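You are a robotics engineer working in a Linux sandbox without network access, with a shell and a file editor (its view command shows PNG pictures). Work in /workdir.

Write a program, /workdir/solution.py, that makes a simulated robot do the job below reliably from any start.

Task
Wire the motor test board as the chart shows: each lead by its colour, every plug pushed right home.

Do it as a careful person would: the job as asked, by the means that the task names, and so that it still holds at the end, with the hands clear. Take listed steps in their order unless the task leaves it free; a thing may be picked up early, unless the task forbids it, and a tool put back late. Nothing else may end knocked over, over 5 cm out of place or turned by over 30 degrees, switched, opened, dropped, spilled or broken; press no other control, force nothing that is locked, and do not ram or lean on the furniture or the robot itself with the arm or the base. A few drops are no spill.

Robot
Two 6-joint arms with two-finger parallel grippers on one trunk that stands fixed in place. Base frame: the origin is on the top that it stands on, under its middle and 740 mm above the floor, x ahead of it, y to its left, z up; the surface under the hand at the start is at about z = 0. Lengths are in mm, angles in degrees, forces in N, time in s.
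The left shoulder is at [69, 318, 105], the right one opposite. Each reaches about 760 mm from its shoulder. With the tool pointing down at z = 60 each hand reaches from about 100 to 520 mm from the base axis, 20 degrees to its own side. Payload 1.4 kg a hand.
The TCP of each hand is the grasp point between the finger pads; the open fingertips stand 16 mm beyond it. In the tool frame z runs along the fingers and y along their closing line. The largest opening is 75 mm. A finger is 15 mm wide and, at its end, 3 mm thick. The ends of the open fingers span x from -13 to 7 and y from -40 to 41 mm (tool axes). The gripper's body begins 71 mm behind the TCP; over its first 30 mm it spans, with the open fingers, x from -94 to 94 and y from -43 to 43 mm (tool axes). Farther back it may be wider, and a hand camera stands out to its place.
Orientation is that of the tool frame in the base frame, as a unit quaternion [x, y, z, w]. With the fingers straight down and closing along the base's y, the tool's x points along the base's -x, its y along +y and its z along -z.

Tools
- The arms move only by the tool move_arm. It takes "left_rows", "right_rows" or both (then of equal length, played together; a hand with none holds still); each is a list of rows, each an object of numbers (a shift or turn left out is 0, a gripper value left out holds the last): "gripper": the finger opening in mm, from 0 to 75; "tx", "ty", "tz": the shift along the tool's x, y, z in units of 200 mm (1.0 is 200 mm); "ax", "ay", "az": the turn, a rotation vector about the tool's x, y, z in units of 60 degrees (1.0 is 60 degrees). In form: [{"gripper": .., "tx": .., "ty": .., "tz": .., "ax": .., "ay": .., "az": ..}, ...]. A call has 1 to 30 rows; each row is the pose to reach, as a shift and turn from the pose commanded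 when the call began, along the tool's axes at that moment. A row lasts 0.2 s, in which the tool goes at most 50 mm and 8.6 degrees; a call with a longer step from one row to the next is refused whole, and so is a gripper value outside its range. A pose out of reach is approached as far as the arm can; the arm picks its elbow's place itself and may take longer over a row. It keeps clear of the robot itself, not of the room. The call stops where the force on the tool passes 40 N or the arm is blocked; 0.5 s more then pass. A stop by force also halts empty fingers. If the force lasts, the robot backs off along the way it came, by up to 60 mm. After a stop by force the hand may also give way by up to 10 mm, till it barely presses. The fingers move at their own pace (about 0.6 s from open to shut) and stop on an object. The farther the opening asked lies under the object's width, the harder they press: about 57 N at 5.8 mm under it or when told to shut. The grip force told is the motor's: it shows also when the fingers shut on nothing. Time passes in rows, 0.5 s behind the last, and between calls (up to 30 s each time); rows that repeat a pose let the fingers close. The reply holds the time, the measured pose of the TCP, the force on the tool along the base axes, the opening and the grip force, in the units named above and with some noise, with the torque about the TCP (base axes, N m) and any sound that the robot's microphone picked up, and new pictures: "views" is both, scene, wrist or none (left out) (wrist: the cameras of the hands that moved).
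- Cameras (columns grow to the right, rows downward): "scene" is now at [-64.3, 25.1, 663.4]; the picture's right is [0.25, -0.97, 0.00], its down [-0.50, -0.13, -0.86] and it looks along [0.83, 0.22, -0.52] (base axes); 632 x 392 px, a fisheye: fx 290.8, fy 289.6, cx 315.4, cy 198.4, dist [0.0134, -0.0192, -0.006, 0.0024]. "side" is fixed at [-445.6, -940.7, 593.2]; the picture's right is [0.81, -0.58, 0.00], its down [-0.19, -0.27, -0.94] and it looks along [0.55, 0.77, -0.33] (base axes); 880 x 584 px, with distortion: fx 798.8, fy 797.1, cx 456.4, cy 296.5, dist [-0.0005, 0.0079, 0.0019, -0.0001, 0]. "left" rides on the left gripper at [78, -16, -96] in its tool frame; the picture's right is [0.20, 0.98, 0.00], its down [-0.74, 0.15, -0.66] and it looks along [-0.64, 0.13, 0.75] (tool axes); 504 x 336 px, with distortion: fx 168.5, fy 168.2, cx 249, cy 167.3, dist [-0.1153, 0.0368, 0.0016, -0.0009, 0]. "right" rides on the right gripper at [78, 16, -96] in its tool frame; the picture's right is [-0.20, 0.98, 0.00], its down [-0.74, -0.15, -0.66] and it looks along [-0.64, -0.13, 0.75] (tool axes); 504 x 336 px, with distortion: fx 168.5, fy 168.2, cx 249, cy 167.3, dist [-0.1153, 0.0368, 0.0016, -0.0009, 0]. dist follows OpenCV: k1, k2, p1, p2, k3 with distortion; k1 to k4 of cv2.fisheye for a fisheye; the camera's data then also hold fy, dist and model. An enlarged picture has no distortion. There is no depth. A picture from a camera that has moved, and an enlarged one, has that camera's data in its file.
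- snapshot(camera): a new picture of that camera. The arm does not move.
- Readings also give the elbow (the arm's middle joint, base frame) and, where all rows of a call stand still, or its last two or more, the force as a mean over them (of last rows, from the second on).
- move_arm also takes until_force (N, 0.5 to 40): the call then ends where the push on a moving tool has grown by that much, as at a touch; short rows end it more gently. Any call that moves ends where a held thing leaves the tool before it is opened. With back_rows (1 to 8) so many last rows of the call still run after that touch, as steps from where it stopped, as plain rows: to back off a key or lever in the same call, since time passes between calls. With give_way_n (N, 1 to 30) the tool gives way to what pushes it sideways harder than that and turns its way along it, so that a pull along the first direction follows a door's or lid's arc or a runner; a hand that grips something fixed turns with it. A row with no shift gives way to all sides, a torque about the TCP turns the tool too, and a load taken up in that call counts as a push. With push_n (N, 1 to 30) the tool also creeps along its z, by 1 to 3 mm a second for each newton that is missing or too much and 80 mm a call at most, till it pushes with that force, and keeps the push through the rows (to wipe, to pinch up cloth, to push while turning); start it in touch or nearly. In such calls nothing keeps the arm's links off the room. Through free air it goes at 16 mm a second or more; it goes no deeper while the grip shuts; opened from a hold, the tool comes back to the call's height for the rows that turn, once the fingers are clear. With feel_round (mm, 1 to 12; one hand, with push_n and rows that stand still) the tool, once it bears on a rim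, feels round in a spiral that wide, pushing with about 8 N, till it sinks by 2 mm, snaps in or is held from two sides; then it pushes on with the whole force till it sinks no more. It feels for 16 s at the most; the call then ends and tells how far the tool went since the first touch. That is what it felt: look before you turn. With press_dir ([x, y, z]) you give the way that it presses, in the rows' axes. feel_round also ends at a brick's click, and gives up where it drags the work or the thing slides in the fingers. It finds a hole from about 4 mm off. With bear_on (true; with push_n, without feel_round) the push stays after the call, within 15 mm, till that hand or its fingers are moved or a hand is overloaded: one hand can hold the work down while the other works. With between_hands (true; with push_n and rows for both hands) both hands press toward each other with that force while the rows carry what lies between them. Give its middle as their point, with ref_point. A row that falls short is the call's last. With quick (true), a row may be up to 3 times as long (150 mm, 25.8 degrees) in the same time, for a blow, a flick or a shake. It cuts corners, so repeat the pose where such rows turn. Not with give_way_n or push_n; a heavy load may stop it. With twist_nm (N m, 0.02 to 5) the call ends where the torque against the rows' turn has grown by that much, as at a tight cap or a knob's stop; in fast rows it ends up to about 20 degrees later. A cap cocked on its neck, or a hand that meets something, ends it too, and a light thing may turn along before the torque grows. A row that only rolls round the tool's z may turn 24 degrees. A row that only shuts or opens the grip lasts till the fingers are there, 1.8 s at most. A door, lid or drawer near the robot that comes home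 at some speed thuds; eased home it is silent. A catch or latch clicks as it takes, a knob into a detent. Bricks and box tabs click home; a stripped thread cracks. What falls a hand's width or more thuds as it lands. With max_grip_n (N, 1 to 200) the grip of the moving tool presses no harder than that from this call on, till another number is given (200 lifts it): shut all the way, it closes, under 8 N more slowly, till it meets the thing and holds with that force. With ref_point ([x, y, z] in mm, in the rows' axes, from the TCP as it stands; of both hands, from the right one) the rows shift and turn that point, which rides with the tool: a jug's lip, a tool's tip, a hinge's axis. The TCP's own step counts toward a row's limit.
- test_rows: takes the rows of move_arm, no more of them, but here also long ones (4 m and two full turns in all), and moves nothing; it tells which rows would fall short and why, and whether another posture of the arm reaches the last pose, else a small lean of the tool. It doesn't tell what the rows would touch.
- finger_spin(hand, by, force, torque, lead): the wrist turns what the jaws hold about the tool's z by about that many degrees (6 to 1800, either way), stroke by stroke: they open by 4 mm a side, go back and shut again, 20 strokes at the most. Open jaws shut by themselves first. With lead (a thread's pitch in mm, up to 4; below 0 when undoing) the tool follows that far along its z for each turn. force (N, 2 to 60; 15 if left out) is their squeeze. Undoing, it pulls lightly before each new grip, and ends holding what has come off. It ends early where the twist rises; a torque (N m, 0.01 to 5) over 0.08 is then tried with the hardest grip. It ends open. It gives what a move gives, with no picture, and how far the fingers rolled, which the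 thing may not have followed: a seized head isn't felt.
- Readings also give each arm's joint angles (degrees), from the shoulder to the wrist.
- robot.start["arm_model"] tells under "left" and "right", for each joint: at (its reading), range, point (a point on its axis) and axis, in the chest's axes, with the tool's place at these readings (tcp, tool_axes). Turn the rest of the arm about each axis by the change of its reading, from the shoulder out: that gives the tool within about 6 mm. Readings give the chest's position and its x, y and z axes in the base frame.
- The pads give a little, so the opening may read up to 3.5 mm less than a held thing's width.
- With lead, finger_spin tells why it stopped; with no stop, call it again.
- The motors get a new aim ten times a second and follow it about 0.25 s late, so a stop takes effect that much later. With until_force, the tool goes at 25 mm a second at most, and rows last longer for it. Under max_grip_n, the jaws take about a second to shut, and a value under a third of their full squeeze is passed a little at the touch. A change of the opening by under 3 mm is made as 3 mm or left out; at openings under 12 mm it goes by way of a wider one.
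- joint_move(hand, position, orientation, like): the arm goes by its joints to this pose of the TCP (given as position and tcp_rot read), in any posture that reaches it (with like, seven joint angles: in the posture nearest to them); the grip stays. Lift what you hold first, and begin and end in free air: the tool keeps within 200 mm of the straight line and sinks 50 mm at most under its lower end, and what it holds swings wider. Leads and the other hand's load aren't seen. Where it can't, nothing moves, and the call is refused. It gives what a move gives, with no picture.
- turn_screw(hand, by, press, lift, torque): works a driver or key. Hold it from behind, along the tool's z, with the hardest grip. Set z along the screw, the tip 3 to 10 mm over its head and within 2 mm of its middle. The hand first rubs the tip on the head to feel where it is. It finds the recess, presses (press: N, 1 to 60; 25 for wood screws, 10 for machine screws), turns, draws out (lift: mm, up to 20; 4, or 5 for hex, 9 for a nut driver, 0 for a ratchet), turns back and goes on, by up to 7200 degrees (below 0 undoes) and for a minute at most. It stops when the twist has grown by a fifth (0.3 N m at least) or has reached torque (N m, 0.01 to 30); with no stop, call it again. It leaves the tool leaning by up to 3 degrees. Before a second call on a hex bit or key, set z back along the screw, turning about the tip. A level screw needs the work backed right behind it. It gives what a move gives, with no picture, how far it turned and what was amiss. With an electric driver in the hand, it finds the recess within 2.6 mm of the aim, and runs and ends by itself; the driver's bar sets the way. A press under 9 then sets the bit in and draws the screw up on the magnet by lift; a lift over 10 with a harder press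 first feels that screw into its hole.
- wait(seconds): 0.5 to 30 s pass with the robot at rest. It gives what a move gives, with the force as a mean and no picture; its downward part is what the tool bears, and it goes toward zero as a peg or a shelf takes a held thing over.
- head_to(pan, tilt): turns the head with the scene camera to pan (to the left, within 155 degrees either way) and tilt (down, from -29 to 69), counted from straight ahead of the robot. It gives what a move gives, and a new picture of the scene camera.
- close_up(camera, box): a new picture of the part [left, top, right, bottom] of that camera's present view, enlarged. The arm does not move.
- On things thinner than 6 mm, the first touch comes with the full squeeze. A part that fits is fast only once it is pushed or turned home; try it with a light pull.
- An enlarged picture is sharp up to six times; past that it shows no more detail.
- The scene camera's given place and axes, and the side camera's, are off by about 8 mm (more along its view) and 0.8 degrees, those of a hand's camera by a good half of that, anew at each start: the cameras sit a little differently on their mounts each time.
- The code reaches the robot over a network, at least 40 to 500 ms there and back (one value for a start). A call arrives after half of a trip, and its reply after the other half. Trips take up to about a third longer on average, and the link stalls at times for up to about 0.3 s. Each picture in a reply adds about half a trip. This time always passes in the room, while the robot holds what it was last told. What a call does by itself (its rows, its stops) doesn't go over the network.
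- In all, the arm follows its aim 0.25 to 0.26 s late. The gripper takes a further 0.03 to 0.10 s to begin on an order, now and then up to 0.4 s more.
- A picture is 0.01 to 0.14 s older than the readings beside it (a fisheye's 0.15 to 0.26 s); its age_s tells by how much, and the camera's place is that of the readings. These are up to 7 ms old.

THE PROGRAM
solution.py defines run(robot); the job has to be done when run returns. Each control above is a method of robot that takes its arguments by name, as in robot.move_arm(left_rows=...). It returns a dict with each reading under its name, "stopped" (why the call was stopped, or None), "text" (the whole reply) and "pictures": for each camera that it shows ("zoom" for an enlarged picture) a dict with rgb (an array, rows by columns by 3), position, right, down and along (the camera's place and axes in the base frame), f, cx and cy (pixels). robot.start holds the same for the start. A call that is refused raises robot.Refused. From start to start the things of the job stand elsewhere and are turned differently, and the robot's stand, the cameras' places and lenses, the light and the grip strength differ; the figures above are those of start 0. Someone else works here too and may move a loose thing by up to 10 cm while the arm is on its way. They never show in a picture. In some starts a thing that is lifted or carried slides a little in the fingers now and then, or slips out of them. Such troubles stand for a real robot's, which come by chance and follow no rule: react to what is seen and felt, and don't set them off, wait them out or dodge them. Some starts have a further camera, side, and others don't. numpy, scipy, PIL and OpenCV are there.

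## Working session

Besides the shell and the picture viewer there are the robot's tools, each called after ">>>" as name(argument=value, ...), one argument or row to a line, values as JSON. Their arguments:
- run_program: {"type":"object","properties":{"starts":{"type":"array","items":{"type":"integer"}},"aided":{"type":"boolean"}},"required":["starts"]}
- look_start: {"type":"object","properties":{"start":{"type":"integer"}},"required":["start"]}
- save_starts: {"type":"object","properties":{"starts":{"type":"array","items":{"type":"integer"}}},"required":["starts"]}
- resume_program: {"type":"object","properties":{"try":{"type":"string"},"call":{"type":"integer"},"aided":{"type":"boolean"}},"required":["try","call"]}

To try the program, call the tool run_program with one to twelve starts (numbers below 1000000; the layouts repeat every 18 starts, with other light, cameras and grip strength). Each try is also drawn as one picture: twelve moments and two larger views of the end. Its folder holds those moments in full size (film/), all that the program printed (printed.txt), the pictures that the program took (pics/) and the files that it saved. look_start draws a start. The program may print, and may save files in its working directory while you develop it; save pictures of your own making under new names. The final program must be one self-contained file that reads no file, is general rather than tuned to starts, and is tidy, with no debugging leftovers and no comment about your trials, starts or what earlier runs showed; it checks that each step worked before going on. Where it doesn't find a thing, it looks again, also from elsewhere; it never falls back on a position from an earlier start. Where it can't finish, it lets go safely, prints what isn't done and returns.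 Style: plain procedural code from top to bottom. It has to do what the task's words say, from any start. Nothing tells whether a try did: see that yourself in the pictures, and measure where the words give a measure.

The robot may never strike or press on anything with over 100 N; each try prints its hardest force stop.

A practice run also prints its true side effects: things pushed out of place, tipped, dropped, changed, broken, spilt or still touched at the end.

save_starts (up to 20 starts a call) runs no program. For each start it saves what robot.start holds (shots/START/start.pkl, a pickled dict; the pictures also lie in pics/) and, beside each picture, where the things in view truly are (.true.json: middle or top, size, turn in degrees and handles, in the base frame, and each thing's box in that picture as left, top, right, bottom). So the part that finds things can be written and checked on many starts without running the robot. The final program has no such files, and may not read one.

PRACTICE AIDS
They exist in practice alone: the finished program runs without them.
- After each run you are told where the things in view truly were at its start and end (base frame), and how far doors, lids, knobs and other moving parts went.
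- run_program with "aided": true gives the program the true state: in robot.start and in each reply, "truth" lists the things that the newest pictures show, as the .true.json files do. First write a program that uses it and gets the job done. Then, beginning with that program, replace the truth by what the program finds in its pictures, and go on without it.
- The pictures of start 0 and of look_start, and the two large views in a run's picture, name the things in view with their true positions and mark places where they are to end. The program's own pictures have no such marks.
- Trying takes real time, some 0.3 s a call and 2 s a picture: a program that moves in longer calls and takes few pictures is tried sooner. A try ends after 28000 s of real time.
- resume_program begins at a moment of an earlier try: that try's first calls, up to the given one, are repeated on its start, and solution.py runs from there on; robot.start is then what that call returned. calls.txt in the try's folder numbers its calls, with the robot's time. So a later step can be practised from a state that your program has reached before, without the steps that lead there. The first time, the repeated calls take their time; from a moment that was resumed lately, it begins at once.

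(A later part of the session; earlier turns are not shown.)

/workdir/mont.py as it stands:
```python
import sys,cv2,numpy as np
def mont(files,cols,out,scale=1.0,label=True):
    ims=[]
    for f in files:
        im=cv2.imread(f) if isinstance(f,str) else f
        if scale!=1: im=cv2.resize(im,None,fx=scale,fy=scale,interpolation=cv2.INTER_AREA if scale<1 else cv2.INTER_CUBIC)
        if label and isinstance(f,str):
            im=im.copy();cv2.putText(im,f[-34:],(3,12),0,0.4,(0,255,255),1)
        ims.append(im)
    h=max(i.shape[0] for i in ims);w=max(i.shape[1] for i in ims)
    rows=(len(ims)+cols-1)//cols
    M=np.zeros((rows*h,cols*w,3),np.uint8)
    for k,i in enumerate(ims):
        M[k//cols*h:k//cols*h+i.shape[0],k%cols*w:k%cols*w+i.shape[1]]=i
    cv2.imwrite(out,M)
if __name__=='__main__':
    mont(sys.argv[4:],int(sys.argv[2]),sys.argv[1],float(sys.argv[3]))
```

View /workdir/v/a.png

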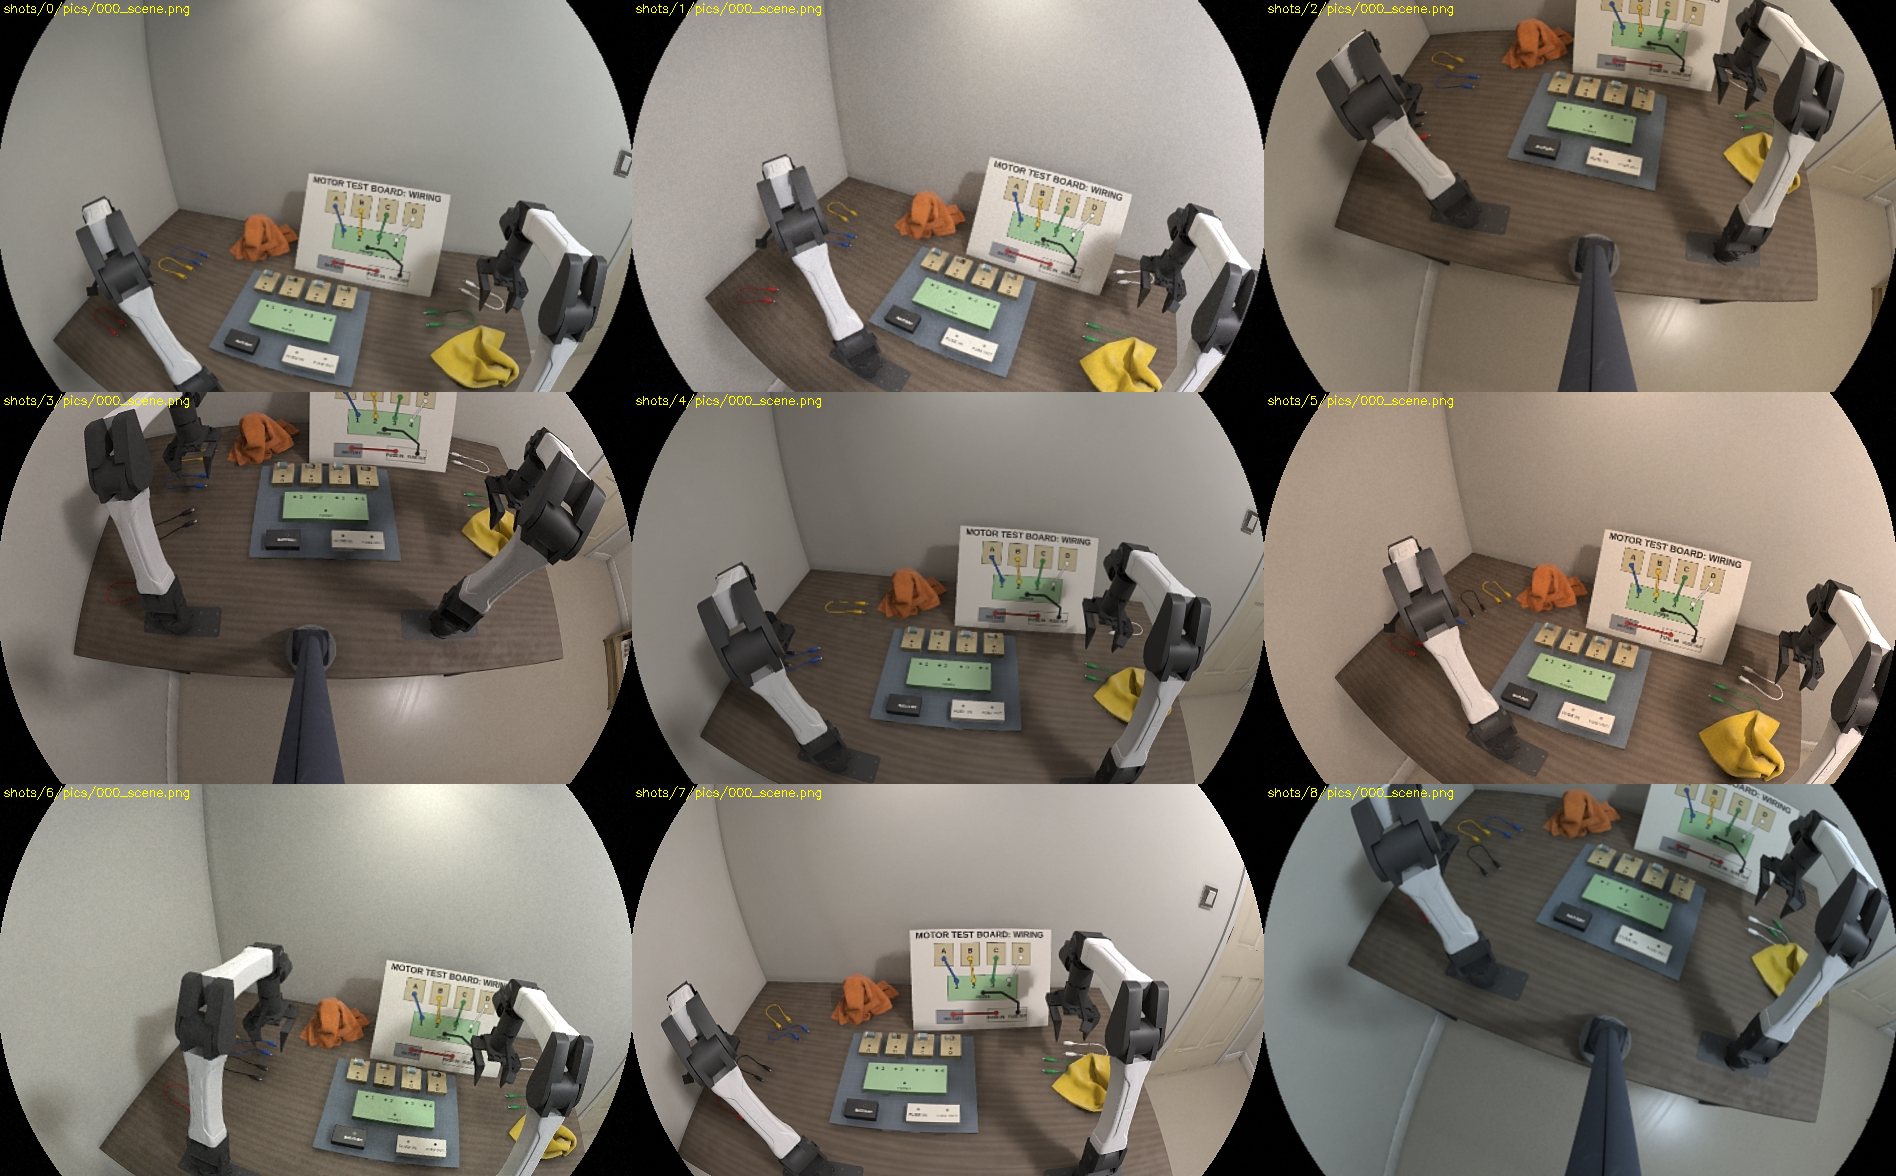

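View /workdir/v/b.png

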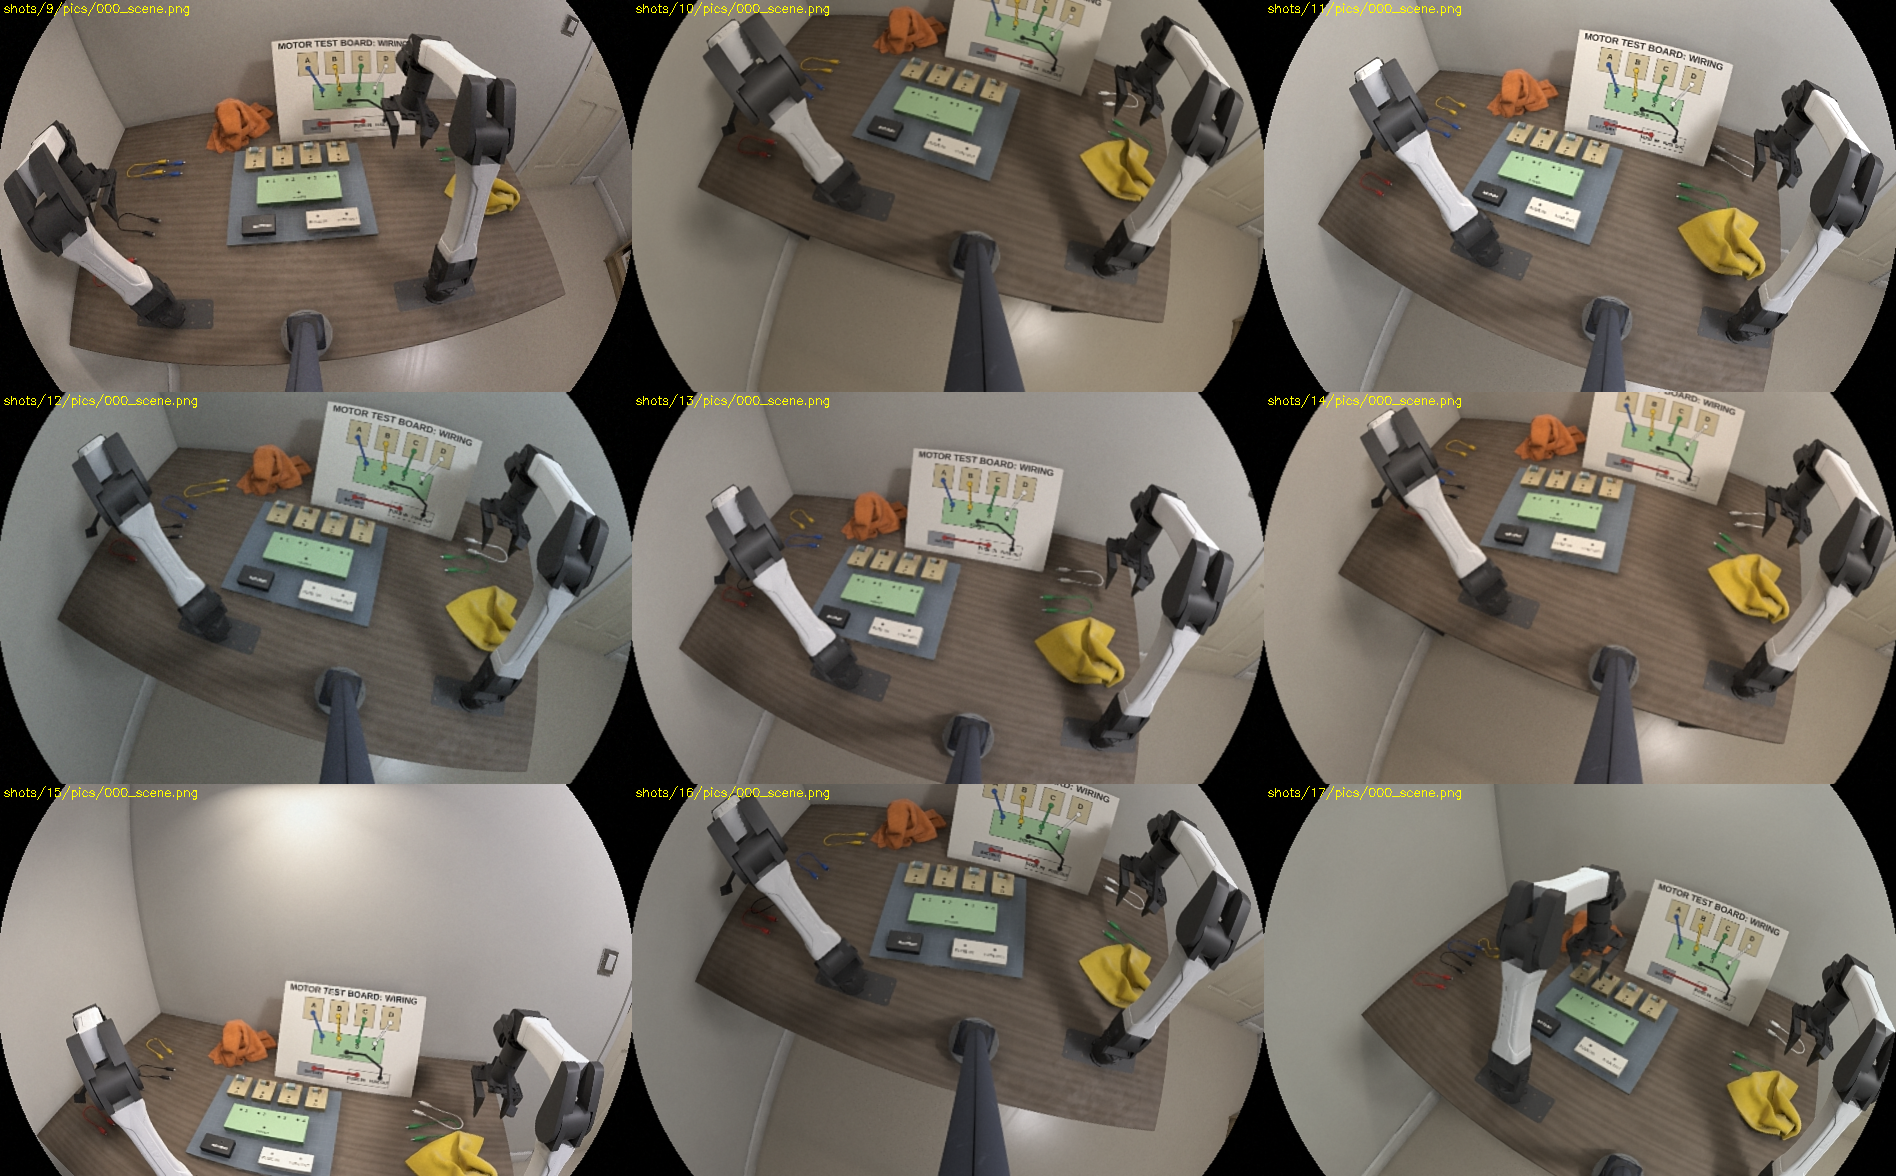

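```bash
cd /workdir; cat > solution.py <<'E'
import numpy as np, pickle, time
def run(robot):
    print(robot.start.keys())
    print(robot.start.get('truth'))
    r=robot.head_to(pan=15,tilt=48)
    print(r.keys()); print(r['text'])
    out=[r]
    for cam,box in [('scene',[290,75,460,215]),('scene',[210,170,380,310]),('scene',[250,175,365,250]),('scene',[215,235,350,300]),('left',[270,15,410,125]),('right',[200,80,380,200]),('left',[120,110,370,300]),('side',[320,300,540,410]),('side',[600,270,780,400])]:
        r=robot.close_up(camera=cam,box=box)
        print(r['text'])
        print({k:(v if k!='rgb' else v.shape) for k,v in r['pictures']['zoom'].items()})
        out.append(r)
E
```

```text
(no output)
```

>>> run_program(
  starts=[0],
  aided=true,
)

```text
start 0: the program ran to its end; ended at 3 s after 10 calls; force stops 0; side effects: none; picture: runs/002_start0/film.png
truly, at the start (base frame, mm): red lead middle [134.0, 759.0, 3.0]; red plug middle [107.0, 679.0, 6.0], turned -5.0 degrees; red plug middle [149.0, 676.0, 6.0], turned 176.0 degrees; black lead middle [316.0, 774.0, 3.0]; black plug middle [285.0, 695.0, 6.0], turned -7.0 degrees; black plug middle [327.0, 690.0, 6.0], turned 174.0 degrees; blue lead middle [493.0, 672.0, 3.0]; blue plug middle [467.0, 592.0, 6.0], turned -4.0 degrees; blue plug middle [509.0, 589.0, 6.0], turned 177.0 degrees; yellow lead middle [424.0, 684.0, 3.0]; yellow plug middle [394.0, 605.0, 6.0], turned -8.0 degrees; yellow plug middle [435.0, 600.0, 6.0], turned 174.0 degrees; green lead middle [449.0, -236.0, 3.0]; green plug middle [414.0, -159.0, 6.0], turned -170.0 degrees; green plug middle [455.0, -152.0, 6.0], turned 10.0 degrees; white lead middle [531.0, -347.0, 3.0]
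truly, at the end (base frame, mm): red lead middle [134.0, 759.0, 3.0]; red plug middle [107.0, 679.0, 6.0], turned -5.0 degrees; red plug middle [149.0, 676.0, 6.0], turned 176.0 degrees; black lead middle [316.0, 774.0, 3.0]; black plug middle [285.0, 695.0, 6.0], turned -7.0 degrees; black plug middle [327.0, 690.0, 6.0], turned 174.0 degrees; blue lead middle [493.0, 672.0, 3.0]; blue plug middle [467.0, 592.0, 6.0], turned -4.0 degrees; blue plug middle [509.0, 589.0, 6.0], turned 177.0 degrees; yellow lead middle [424.0, 684.0, 3.0]; yellow plug middle [394.0, 605.0, 6.0], turned -8.0 degrees; yellow plug middle [435.0, 600.0, 6.0], turned 174.0 degrees; green lead middle [449.0, -236.0, 3.0]; green plug middle [414.0, -159.0, 6.0], turned -170.0 degrees; green plug middle [455.0, -152.0, 6.0], turned 10.0 degrees; white lead middle [531.0, -347.0, 3.0]
ay([ 0.647 ,  0.1737, -0.7425]), 'f': 936.7, 'cx': 87.1, 'cy': 519.9, 'age_s': 0.218, 'rgb': (632, 632, 3)}
3.41 times; it has an f, cx and cy of its own
{'position': array([-77.1,  22.2, 636.1]), 'right': array([ 0.2593, -0.9658,  0.    ]), 'down': array([-0.7171, -0.1925, -0.6699]), 'along': array([ 0.647 ,  0.1737, -0.7425]), 'f': 992.2, 'cx': 396.1, 'cy': 156.0, 'age_s': 0.202, 'rgb': (632, 632, 3)}
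5.36 times; it has an f, cx and cy of its own
{'position': array([-77.1,  22.2, 636.1]), 'right': array([ 0.2593, -0.9658,  0.    ]), 'down': array([-0.7171, -0.1925, -0.6699]), 'along': array([ 0.647 ,  0.1737, -0.7425]), 'f': 1559.4, 'cx': 360.5, 'cy': 237.2, 'age_s': 0.218, 'rgb': (632, 632, 3)}
4.35 times; it has an f, cx and cy of its own
{'position': array([-77.1,  22.2, 636.1]), 'right': array([ 0.2593, -0.9658,  0.    ]), 'down': array([-0.7171, -0.1925, -0.6699]), 'along': array([ 0.647 ,  0.1737, -0.7425]), 'f': 1264.5, 'cx': 474.4, 'cy': -5.9, 'age_s': 0.202, 'rgb': (632, 632, 3)}
2.64 times; it has an f, cx and cy of its own
{'position': array([113.2, 613. , 207.2]), 'right': array([-0.2044,  0.9788,  0.0101]), 'down': array([0.7297, 0.1456, 0.6681]), 'along': array([ 0.6525,  0.1439, -0.744 ]), 'f': 444.3, 'cx': -10.7, 'cy': 444.6, 'age_s': 0.024, 'rgb': (332, 504, 3)}
2.54 times; it has an f, cx and cy of its own
{'position': array([ 321.9, -279.2,  219.5]), 'right': array([0.2053, 0.9787, 0.0066]), 'down': array([ 0.7534, -0.1623,  0.6373]), 'along': array([ 0.6248, -0.1258, -0.7707]), 'f': 427.9, 'cx': 134.8, 'cy': 243.2, 'age_s': 0.04, 'rgb': (332, 504, 3)}
1.60 times; it has an f, cx and cy of its own
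{'position': array([113.2, 613. , 207.2]), 'right': array([-0.2044,  0.9788,  0.0101]), 'down': array([0.7297, 0.1456, 0.6681]), 'along': array([ 0.6525,  0.1439, -0.744 ]), 'f': 269.8, 'cx': 258.4, 'cy': 98.9, 'age_s': 0.024, 'rgb': (332, 504, 3)}
4.00 times; it has an f, cx and cy of its own
{'position': array([-445.6, -940.7,  593.2]), 'right': array([ 0.8131, -0.5821,  0.    ]), 'down': array([-0.1917, -0.2678, -0.9442]), 'along': array([ 0.5496,  0.7678, -0.3293]), 'f': 3195.7, 'cx': 545.6, 'cy': 55.8, 'age_s': 0.073, 'rgb': (580, 880, 3)}
4.45 times; it has an f, cx and cy of its own
{'position': array([-445.6, -940.7,  593.2]), 'right': array([ 0.8131, -0.5821,  0.    ]), 'down': array([-0.1917, -0.2678, -0.9442]), 'along': array([ 0.5496,  0.7678, -0.3293]), 'f': 3554.3, 'cx': -599.4, 'cy': 119.3, 'age_s': 0.11, 'rgb': (580, 880, 3)}
```

```bash
cd /workdir; ls -R runs/002_start0 | head -60; cat runs/002_start0/calls.txt; cut -c1-600 runs/002_start0/printed.txt | head -30; python3 mont.py v/a.png 3 1 runs/002_start0/pics/*zoom*.png
```

```text
runs/002_start0:
calls.txt
film
film.png
pics
printed.txt
solution.py

runs/002_start0/film:
00_0s.png
01_0s.png
02_0s.png
03_1s.png
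04_1s.png
05_1s.png
06_1s.png
07_1s.png
08_1s.png
09_3s.png
10_3s.png
11_3s.png

runs/002_start0/pics:
000_left.json
000_left.png
000_right.json
000_right.png
000_scene.json
000_scene.png
000_side.json
000_side.png
001_scene.json
001_scene.png
002_zoom.json
002_zoom.png
003_zoom.json
003_zoom.png
004_zoom.json
004_zoom.png
005_zoom.json
005_zoom.png
006_zoom.json
006_zoom.png
007_zoom.json
007_zoom.png
008_zoom.json
008_zoom.png
009_zoom.json
009_zoom.png
010_zoom.json
010_zoom.png
1 1.3 s head_to
2 1.4 s close_up
3 1.6 s close_up
4 1.7 s close_up
5 1.9 s close_up
6 2.0 s close_up
7 2.2 s close_up
8 2.3 s close_up
9 2.5 s close_up
10 2.6 s close_up
dict_keys(['stopped', 'text', 'clock', 'left_position', 'left_tcp_rot', 'left_ft_force', 'left_ft_torque', 'left_opening', 'left_grasp_force', 'left_joint angles', 'left_elbow', 'right_position', 'right_tcp_rot', 'right_ft_force', 'right_ft_torque', 'right_opening', 'right_grasp_force', 'right_joint angles', 'right_elbow', 'chest position', 'chest axes', 'head pan, tilt', 'truth', 'pictures', 'arm_model'])
[{'name': 'red lead', 'centre': [134.0, 759.0, 3.0], 'corners': [[109.0, 700.0, 6.0], [151.0, 697.0, 6.0], [155.0, 800.0, 2.0], [119.0, 803.0, 2.0]], 'top_z': 6.0}, {'name': 'red plug', 'centre': [107.0, 679.0, 6.0], 'size': [12.0, 12.0, 45.0], 'yaw': -5.0, 'tilt': 90, 'foot_top_z': [0.0, 12.0]}, {'name': 'red plug', 'centre': [149.0, 676.0, 6.0], 'size': [12.0, 12.0, 45.0], 'yaw': 176.0, 'tilt': 90, 'foot_top_z': [0.0, 12.0]}, {'name': 'black lead', 'centre': [316.0, 774.0, 3.0], 'corners': [[288.0, 716.0, 6.0], [329.0, 711.0, 6.0], [339.0, 815.0, 2.0], [303.0, 818.0, 2.0]], 'top_z': 6.0}, {'
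dict_keys(['stopped', 'text', 'clock', 'left_position', 'left_tcp_rot', 'left_ft_force', 'left_ft_torque', 'left_opening', 'left_grasp_force', 'left_joint angles', 'left_elbow', 'right_position', 'right_tcp_rot', 'right_ft_force', 'right_ft_torque', 'right_opening', 'right_grasp_force', 'right_joint angles', 'right_elbow', 'chest position', 'chest axes', 'head pan, tilt', 'truth', 'pictures'])
clock: 1.3
left_position: [192.2, 630.4, 112.0]
left_tcp_rot: [-0.002, 1.0, 0.007, 0.006]
left_ft_force: [0.5, 0.2, 0.0]
left_ft_torque: [0.03, 0.03, 0.0]
left_opening: 74.9
left_grasp_force: 0.0
left_joint angles: [-62.1, 21.8, 0.0, 81.4, 75.8, 89.7, -61.9]
left_elbow: [115.0, 403.9, 350.1]
right_position: [398.0, -294.0, 120.4]
right_tcp_rot: [0.001, 1.0, 0.006, -0.012]
right_ft_force: [-0.6, 1.0, 0.2]
right_ft_torque: [0.01, -0.03, -0.01]
right_opening: 74.9
right_grasp_force: 0.0
right_joint angles: [0.6, 26.1, 0.0, 73.6, 81.6, 89.3, 0.6]
right_elbow: [196.0, -299.0, 342.1]
chest position: [0.1, -0.1, 104.9]
chest axes: [[1.0, 0.0, 0.0], [0.0, 1.0, 0.0], [0.0, 0.0, 1.0]]
head pan, tilt: [15.0, 47.9]
3.22 times; it has an f, cx and cy of its own
{'position': array([-77.1,  22.2, 636.1]), 'right': array([ 0.2593, -0.9658,  0.    ]), 'down': array([-0.7171, -0.1925, -0.6699]), 'along': array([ 0.647 ,  0.1737, -0.7425]), 'f': 936.7, 'cx': 87.1, 'cy': 519.9, 'age_s': 0.218, 'rgb': (632, 632, 3)}
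3.41 times; it has an f, cx and cy of its own
{'position': array([-77.1,  22.2, 636.1]), 'right': array([ 0.2593, -0.9658,  0.    ]), 'down': array([-0.7171, -0.1925, -0.6699]), 'along': array([ 0.647 ,  0.1737, -0.7425]), 'f': 992.2, 'cx': 396.1, 'cy': 156.0, 'age_s': 0.202, 'rgb': (632, 632, 3)}
5.36 times; it has an f, cx and cy of its own
{'position': array([-77.1,  22.2, 636.1]), 'right': array([ 0.2593, -0.9658,  0.    ]), 'down': array([-0.7171, -0.1925, -0.6699]), 'along': array([ 0.647 ,  0.1737, -0.7425]), 'f': 1559.4, 'cx': 360.5, 'cy': 237.2, 'age_s': 0.218, 'rgb': (632, 632, 3)}
4.35 times; it has an f, cx and cy of its own
```

View /workdir/v/a.png

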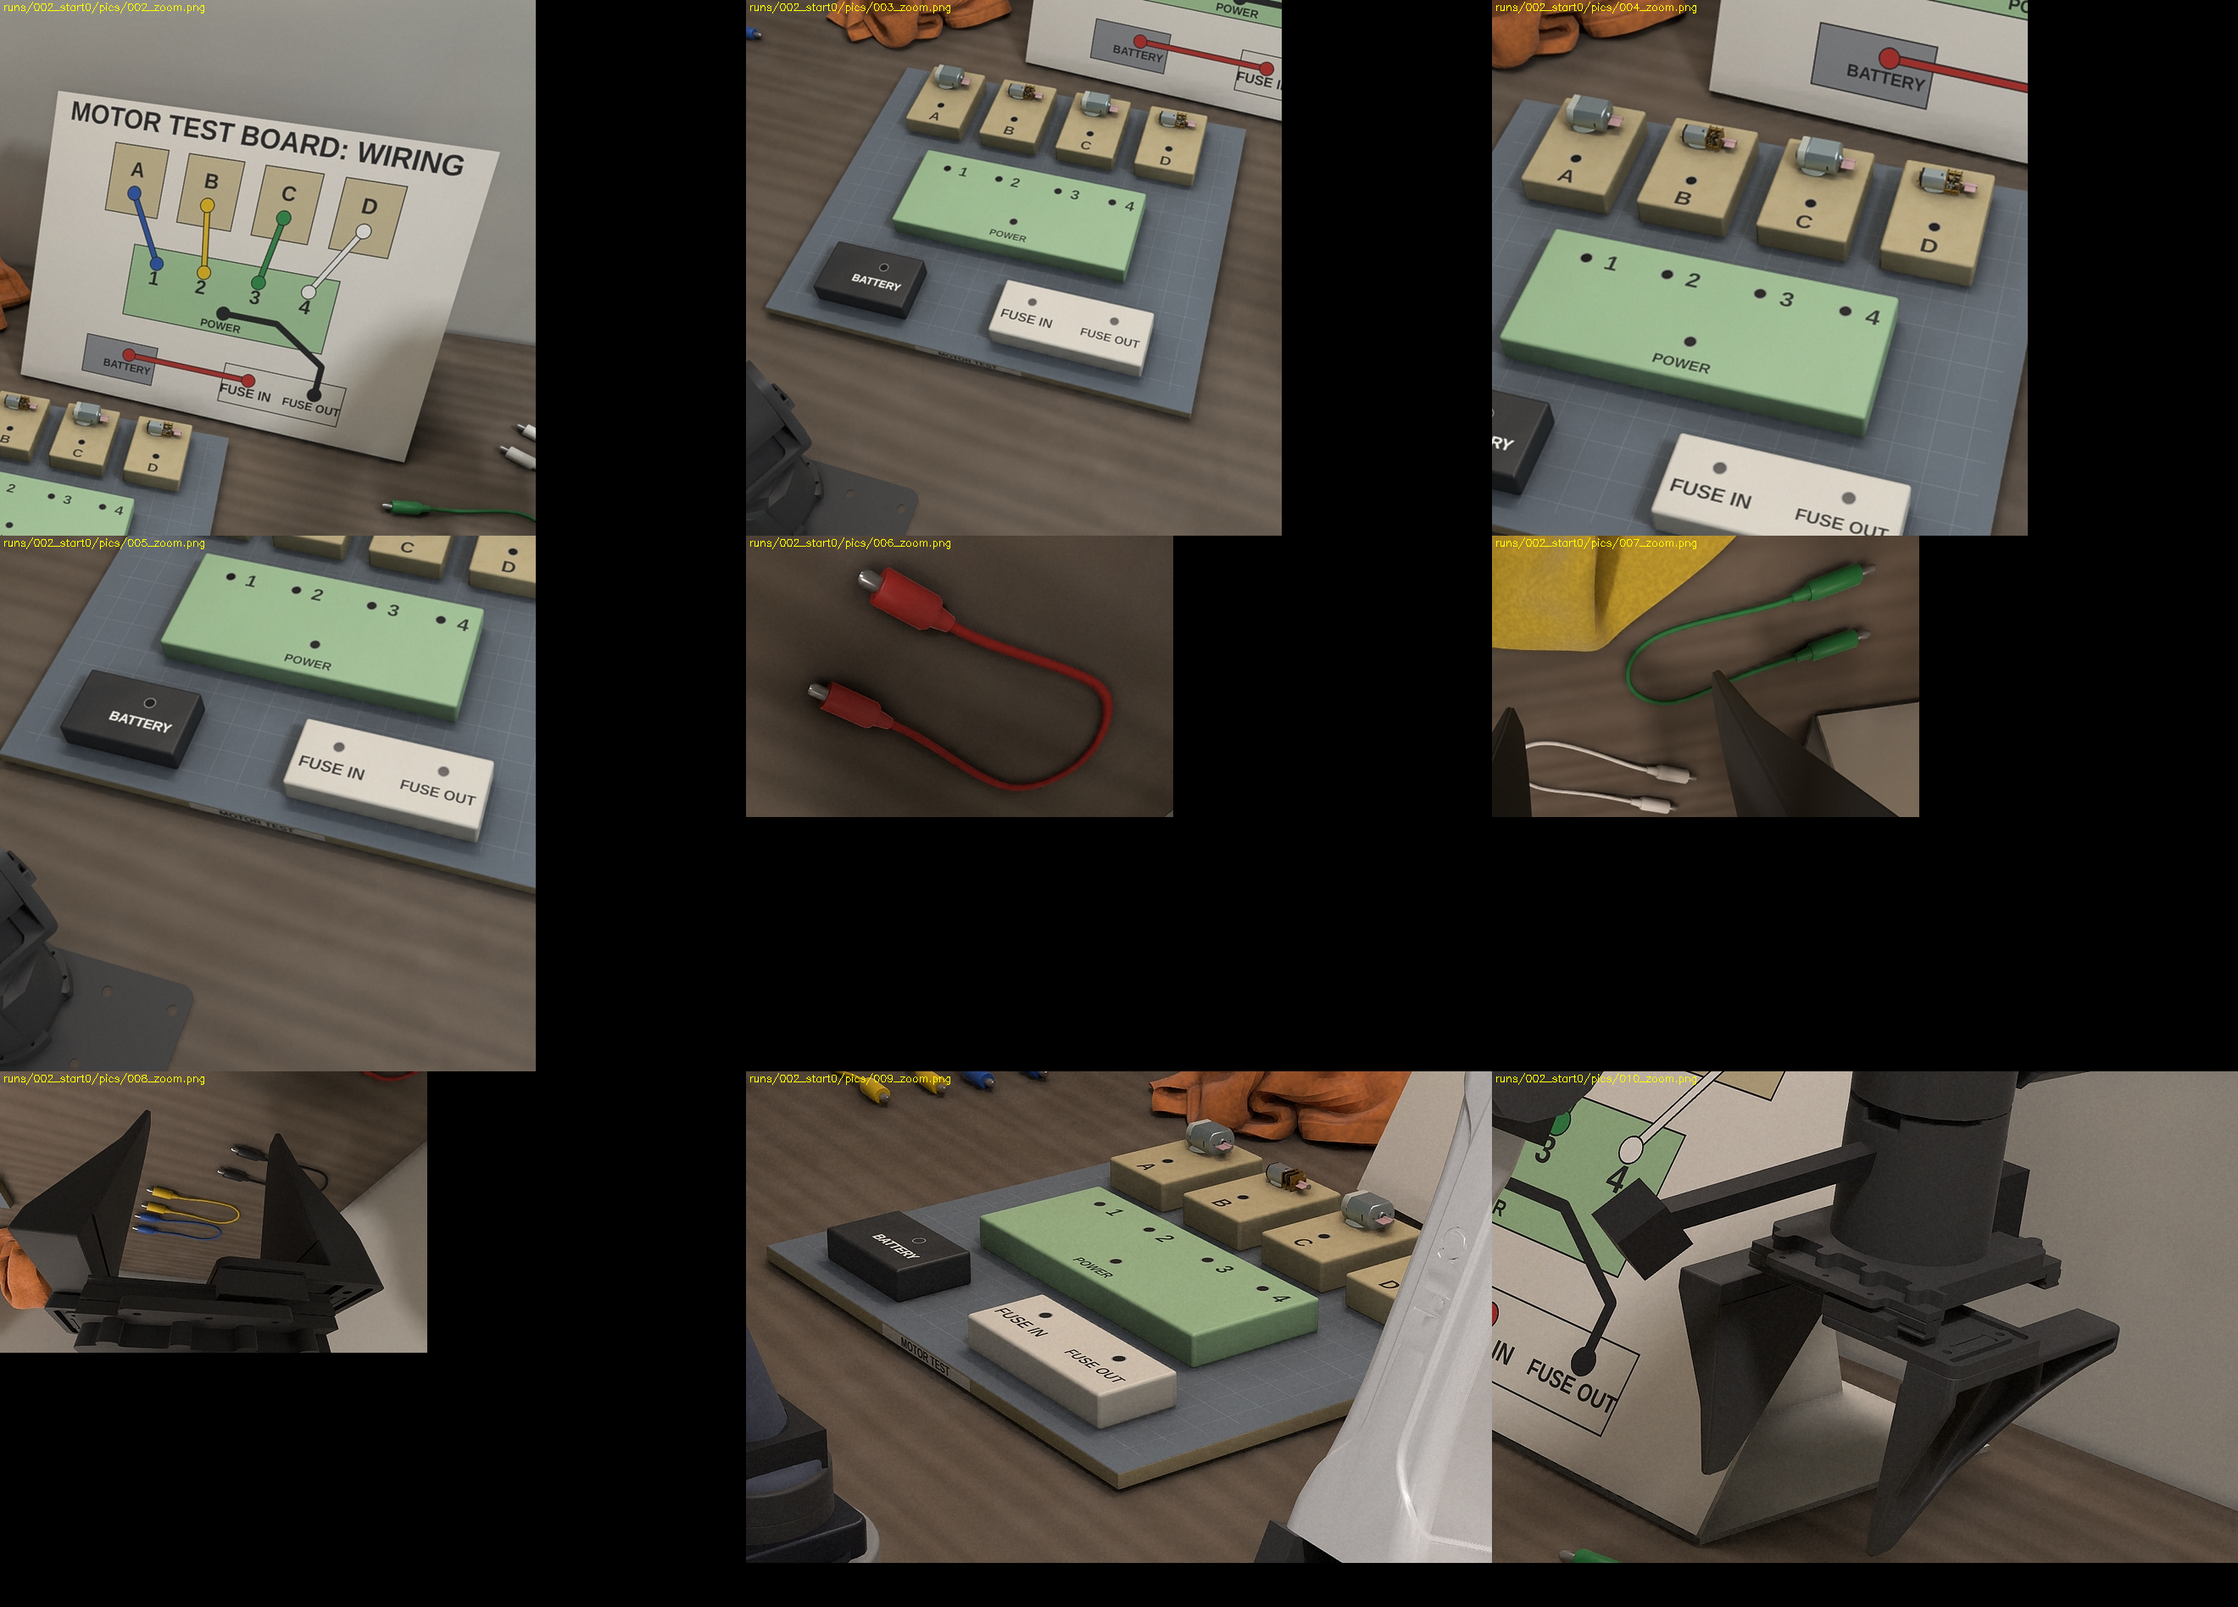

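```bash
cd /workdir; cat > util.py <<'E'
import json,cv2,numpy as np
def load(p):
    d=json.load(open(p[:-4]+'.json'))
    d={k:(np.array(v,float) if isinstance(v,list) else v) for k,v in d.items()}
    d['rgb']=cv2.imread(p)[:,:,::-1].copy()
    return d
E
python3 - <<'E'
from util import *
for n in ['003','009']:
    p=load(f'runs/002_start0/pics/{n}_zoom.png')
    g=cv2.cvtColor(p['rgb'],cv2.COLOR_RGB2GRAY).astype(np.float32)
    k=3 if n=='003' else 4
    d=cv2.GaussianBlur(g,(0,0),k*1.8)-cv2.GaussianBlur(g,(0,0),k*.7)
    m=(d==cv2.dilate(d,np.ones((15,15))))&(d>25)
    print(n,[(int(x),int(y),int(d[y,x])) for y,x in zip(*np.nonzero(m))])
s=2640/2268
A=np.array([(953,106),(1027,120),(1104,135),(1184,150),(960,171),(1012,181),(1072,194),(1127,205),(1027,225),(895,271),(1046,306),(1129,325)])*s-[880,0]
B=np.array([(1183,1177),(1259,1214),(1341,1253),(0,0),(1114,1220),(1164,1246),(1223,1277),(1279,1306),(1130,1279),(931,1258),(1059,1333),(1133,1377)])*s-[880,1264]
pa=load('runs/002_start0/pics/003_zoom.png');pb=load('runs/002_start0/pics/009_zoom.png')
def ray(p,uv):
    v=p['along']+p['right']*(uv[0]-p['cx'])/p['f']+p['down']*(uv[1]-p['cy'])/p['f'];return v/np.linalg.norm(v)
for n,a,b in zip('A B C D 1 2 3 4 P BAT FI FO'.split(),A,B):
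    ra,rb=ray(pa,a),ray(pb,b)
    t=np.linalg.lstsq(np.c_[ra,-rb],pb['position']-pa['position'],rcond=None)[0]
    print(n,(pa['position']+t[0]*ra).round(1),(pb['position']+t[1]*rb).round(1),(pa['position']+ra*(28-pa['position'][2])/ra[2]).round(1))
import pickle
for i in range(18):
    seen={}
    for c in ['scene','left','right','side']:
        t=json.load(open(f'/workdir/shots/{i}/pics/000_{c}.true.json'))
        for th in t['things']:
            seen[(th['name'],tuple(th['centre']))]=th
    o=''
    for col in 'red black blue yellow green white'.split():
        L=[v for k,v in seen.items() if k[0]==col+' lead'][0]
        c=np.array(L['corners']); hi=c[c[:,2]>4].mean(0); d=hi-c[c[:,2]<=4].mean(0)
        o+=f" {col[:3]}({hi[0]:.0f},{hi[1]:.0f},{np.degrees(np.arctan2(d[1],d[0])):.0f}°,t{L['top_z']:.0f})"
    print(i,o, 'side' in pickle.load(open(f'shots/{i}/start.pkl','rb'))['pictures'])
E
```

```text
003 [(335, 0, 29), (478, 0, 28), (580, 0, 44), (599, 0, 42), (557, 7, 28), (631, 7, 37), (333, 17, 26), (600, 17, 26), (304, 20, 28), (98, 24, 27), (415, 24, 27), (235, 28, 26), (331, 32, 25), (161, 33, 25), (264, 33, 25), (149, 44, 27), (329, 48, 27), (518, 60, 42), (327, 63, 25), (533, 63, 41), (550, 67, 42), (569, 71, 41), (593, 76, 37), (337, 77, 31), (619, 79, 34), (354, 81, 33), (380, 87, 33), (580, 90, 48), (402, 92, 34), (424, 97, 34), (613, 98, 27), (628, 101, 28), (257, 102, 31), (450, 103, 33), (245, 104, 25), (472, 108, 34), (311, 111, 28), (493, 113, 33), (338, 115, 35), (520, 119, 33), (229, 124, 67), (541, 124, 34), (563, 129, 34), (428, 133, 36), (589, 135, 35), (224, 136, 31), (418, 136, 27), (316, 140, 70), (488, 140, 34), (610, 140, 36), (518, 148, 38), (307, 152, 29), (466, 153, 25), (405, 157, 70), (498, 175, 73), (537, 183, 25), (491, 187, 27),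 (499, 189, 25), (237, 198, 76), (256, 205, 34), (298, 211, 76), (315, 218, 32), (368, 225, 75), (390, 228, 32), (432, 238, 75), (454, 245, 39), (315, 261, 75), (326, 281, 25), (341, 334, 25), (362, 339, 26), (300, 342, 32), (389, 345, 26), (410, 350, 25), (295, 354, 32), (428, 354, 25), (337, 356, 66), (437, 356, 25), (454, 360, 26), (303, 369, 33), (289, 370, 32), (334, 376, 33), (434, 378, 60), (357, 383, 39), (397, 390, 36), (424, 397, 33), (479, 397, 31), (445, 402, 31), (460, 403, 31), (473, 421, 30), (44, 468, 26)]
009 [(501, 22, 38), (624, 32, 25), (848, 38, 25), (494, 51, 33), (601, 52, 27), (515, 54, 32), (616, 55, 27), (580, 75, 30), (601, 79, 30), (692, 87, 30), (706, 88, 30), (718, 89, 30), (737, 90, 51), (561, 98, 34), (497, 105, 44), (473, 112, 25), (569, 125, 25), (549, 130, 27), (636, 131, 31), (435, 140, 28), (653, 142, 32), (586, 148, 50), (456, 151, 27), (563, 154, 26), (417, 156, 46), (466, 156, 27), (479, 162, 28), (770, 170, 50), (642, 175, 25), (631, 178, 25), (792, 181, 61), (520, 183, 28), (730, 185, 25), (475, 186, 51), (750, 186, 36), (681, 194, 53), (500, 196, 26), (488, 198, 25), (549, 198, 27), (786, 202, 30), (560, 204, 27), (573, 210, 29), (781, 212, 29), (544, 222, 54), (436, 224, 54), (612, 230, 28), (570, 232, 27), (635, 242, 27), (649, 249, 27), (767, 252, 31), (659, 254, 27), (609, 256, 56), (628, 269, 32), (759, 272, 26), (380, 275, 26), (394, 283, 26), (353, 287, 71), (321, 295, 30), (418, 297, 25), (749, 299, 31), (345, 308, 40), (444, 312, 25), (473, 329, 25), (440, 339, 76), (401, 342, 30), (425, 356, 31), (702, 410, 39), (662, 559, 37), (136, 565, 29), (693, 579, 63)]
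A [434.5 301.6  48.2] [418.  307.9  36.9] [452.1 311.2  28. ]
B [435.3 227.4  48.4] [419.  233.7  36.4] [453.  234.5  28. ]
C [435.  152.3  49.2] [419.4 158.4  36.9] [453.5 157.   28. ]
D [-141.4   15.3  709.6] [-217.2   36.5  645.3] [454.6  79.1  28. ]
1 [362.1 266.7  46.1] [346.2 272.8  36.8] [375.6 274.2  28. ]
2 [363.  217.8  46.5] [346.9 224.   36.6] [376.8 223.9  28. ]
3 [362.6 162.3  46.8] [347.1 168.3  36.6] [376.6 166.7  28. ]
4 [363.1 112.8  47.2] [347.7 118.8  36.6] [377.4 115.8  28. ]
P [322.  190.5  44.8] [306.1 196.6  35.8] [333.3 195.3  28. ]
BAT [252.5 281.9  40.7] [236.3 288.   34.4] [259.5 287.4  28. ]
FI [252.1 151.9  42.8] [236.6 157.8  35.5] [260.3 155.1  28. ]
FO [252.3  84.3  43.7] [236.8  90.2  35.7] [261.   85.9  28. ]
0  red(130,698,-94°,t6) bla(308,714,-97°,t6) blu(489,612,-93°,t6) yel(417,624,-97°,t6) gre(438,-176,100°,t6) whi(560,-294,62°,t6) True
1  red(54,690,-56°,t6) bla(264,679,-96°,t6) blu(368,628,-77°,t6) yel(476,706,-102°,t6) gre(356,-192,86°,t6) whi(592,-268,109°,t6) True
2  red(227,520,-73°,t6) bla(308,575,-76°,t6) blu(467,456,-93°,t6) yel(560,545,-116°,t6) gre(452,-406,109°,t6) whi(640,-356,75°,t6) True
3  red(131,434,-86°,t6) bla(332,353,-67°,t6) blu(476,344,-97°,t6) yel(592,353,-101°,t6) gre(435,-490,93°,t6) whi(611,-490,83°,t6) True
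4  red(184,574,-113°,t6) bla(297,590,-86°,t6) blu(322,504,-55°,t6) yel(551,442,-86°,t6) gre(392,-328,75°,t8) whi(583,-438,97°,t6) True
5  red(162,744,-81°,t6) bla(410,669,-118°,t6) blu(307,682,-83°,t6) yel(498,624,-112°,t6) gre(396,-152,83°,t6) whi(480,-230,73°,t6) True
6  red(208,454,-102°,t6) bla(379,348,-95°,t6) blu(482,356,-67°,t6) yel(476,490,-99°,t6) gre(430,-454,94°,t6) whi(588,-480,103°,t6) True
7  red(172,594,-101°,t6) bla(312,586,-106°,t6) blu(508,509,-62°,t6) yel(528,600,-126°,t6) gre(385,-282,78°,t11) whi(446,-356,83°,t6) True
8  red(176,544,-112°,t6) bla(362,452,-124°,t6) blu(520,466,-112°,t6) yel(482,556,-116°,t6) gre(435,-400,59°,t10) whi(420,-322,89°,t6) True
9  red(168,458,-77°,t6) bla(297,410,-105°,t6) blu(488,368,-92°,t6) yel(498,463,-111°,t6) gre(455,-475,89°,t6) whi(566,-556,92°,t6) True
10  red(124,626,-88°,t6) bla(261,656,-96°,t6) blu(345,575,-114°,t6) yel(446,578,-95°,t6) gre(444,-335,76°,t11) whi(564,-305,113°,t6) True
11  red(112,742,-92°,t6) bla(285,688,-109°,t6) blu(380,642,-101°,t6) yel(481,684,-106°,t6) gre(376,-124,91°,t6) whi(552,-216,77°,t6) True
12  red(186,668,-93°,t6) bla(281,576,-72°,t6) blu(373,580,-106°,t6) yel(489,528,-67°,t6) gre(408,-227,109°,t6) whi(492,-297,94°,t6) True
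13  red(157,764,-88°,t6) bla(252,734,-61°,t6) blu(439,648,-83°,t6) yel(528,744,-117°,t6) gre(394,-150,104°,t6) whi(508,-190,100°,t6) True
14  red(242,678,-98°,t6) bla(339,622,-86°,t6) blu(394,706,-103°,t6) yel(534,708,-106°,t6) gre(408,-204,68°,t9) whi(533,-244,115°,t6) True
15  red(149,722,-95°,t6) bla(424,670,-77°,t6) blu(316,726,-100°,t6) yel(514,740,-112°,t6) gre(416,-149,108°,t6) whi(471,-194,85°,t7) True
16  red(149,680,-76°,t6) bla(236,648,-57°,t6) blu(357,581,-116°,t6) yel(503,521,-82°,t6) gre(388,-312,69°,t9) whi(564,-311,78°,t6) True
17  red(209,732,-72°,t6) bla(303,722,-93°,t6) blu(377,746,-84°,t6) yel(388,648,-115°,t6) gre(399,-186,86°,t10) whi(564,-283,78°,t6) True
```

```bash
cd /workdir
python3 - <<'E'
import pickle,numpy as np
np.set_printoptions(precision=2,suppress=True)
for i in [0,3,7]:
  s=pickle.load(open(f'/workdir/shots/{i}/start.pkl','rb'))
  for h in ['left','right']:
    m=s['arm_model'][h];P=np.array(m['point']);A=np.array(m['axis']);T=np.array(m['tool_axes']);tcp=np.array(m['tcp'])
    t=np.linalg.lstsq(np.c_[A[5],-A[6]],P[6]-P[5],rcond=None)[0]
    W=P[5]+t[0]*A[5]; W2=P[6]+t[1]*A[6]
    er=np.cross(A[1],[0,0,1])
    ang=lambda v:np.degrees(np.arctan2(v@er,v[2]))
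    print(h,m['at'],W-W2,'L1',np.linalg.norm(P[3]-P[1]).round(2),'L2',np.linalg.norm(P[4]-P[3]).round(2),'L3',np.linalg.norm(W-P[4]).round(2),'tcp',T@(tcp-W),np.array([ang(P[3]-P[1])-m['at'][1],ang(P[4]-P[3])-m['at'][1]-m['at'][3],ang(W-P[4])%360-m['at'][1]-m['at'][3]-m['at'][4]]),T@A[6], (W-P[1])@A[1])
    p=s['pictures'][h]
    print('   cam',T@(p['position']-np.array(s[h+'_position'])),T@p['right'],T@p['down'],T@p['along'],p['dist'],p['cx'],p['cy'])
E
```

```text
left [-62.08, 21.78, 0.0, 81.39, 75.82, 89.74, -61.91] [ 0.04 -0.02  0.  ] L1 264.03 L2 252.27 L3 74.01 tcp [ 44.06   0.09 166.28] [ -0.01 -13.76   0.04] [-0. -0. -1.] -0.037980428013478604
   cam [ 77.86 -15.99 -96.39] [0.2  0.98 0.  ] [-0.74  0.15 -0.66] [-0.64  0.13  0.75] [-0.12  0.04  0.   -0.    0.  ] 249.0 167.3
right [0.53, 26.14, 0.0, 73.61, 81.63, 89.29, 0.63] [ 0.   -0.04 -0.  ] L1 264.0 L2 252.23 L3 73.97 tcp [ 44.06   0.08 166.37] [ -0.   -13.77  -0.03] [ 0. -0.  1.] -0.0721900913630531
   cam [ 78.39  15.85 -97.05] [-0.2   0.98  0.  ] [-0.74 -0.15 -0.66] [-0.64 -0.13  0.75] [-0.12  0.04  0.   -0.    0.  ] 249.0 167.3
left [0.48, 25.08, 0.0, 76.18, 79.1, 89.68, 0.62] [ 0.    0.03 -0.  ] L1 263.99 L2 252.25 L3 73.95 tcp [ 43.95   0.01 166.35] [  0.   -13.76   0.01] [ 0. -0. -1.] 0.04410276627876408
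   cam [ 77.67 -15.95 -96.32] [0.2  0.98 0.  ] [-0.74  0.15 -0.66] [-0.64  0.13  0.75] [-0.12  0.04  0.   -0.    0.  ] 249.0 167.3
right [-33.11, 7.11, 0.0, 98.44, 74.76, 90.2, -32.77] [ 0.03  0.05 -0.  ] L1 264.02 L2 252.3 L3 73.99 tcp [ 43.98   0.01 166.31] [ -0.02 -13.76   0.02] [0. 0. 1.] -0.04200000000003639
   cam [ 78.92  15.64 -96.59] [-0.2   0.98  0.  ] [-0.74 -0.15 -0.66] [-0.64 -0.13  0.75] [-0.12  0.04  0.   -0.    0.  ] 249.0 167.3
left [-59.2, 22.56, 0.0, 81.32, 75.39, 90.03, -58.89] [-0.04  0.02  0.  ] L1 263.99 L2 252.21 L3 73.92 tcp [ 43.97   0.01 166.33] [ -0.01 -13.77   0.01] [ 0.  0. -1.] 0.054509999999981025
   cam [ 78.31 -17.08 -96.39] [ 0.2   0.98 -0.  ] [-0.74  0.15 -0.66] [-0.64  0.13  0.75] [-0.12  0.04  0.   -0.    0.  ] 249.0 167.3
right [0.52, 25.86, 0.0, 73.91, 80.87, 89.42, 0.46] [ 0.   -0.01 -0.  ] L1 264.01 L2 252.33 L3 74.06 tcp [ 44.02  -0.04 166.26] [ -0.01 -13.77   0.06] [-0.  0.  1.] 0.010824049926965174
   cam [ 78.08  16.94 -96.66] [-0.2   0.98  0.  ] [-0.74 -0.15 -0.66] [-0.64 -0.13  0.75] [-0.12  0.04  0.   -0.    0.  ] 249.0 167.3
```

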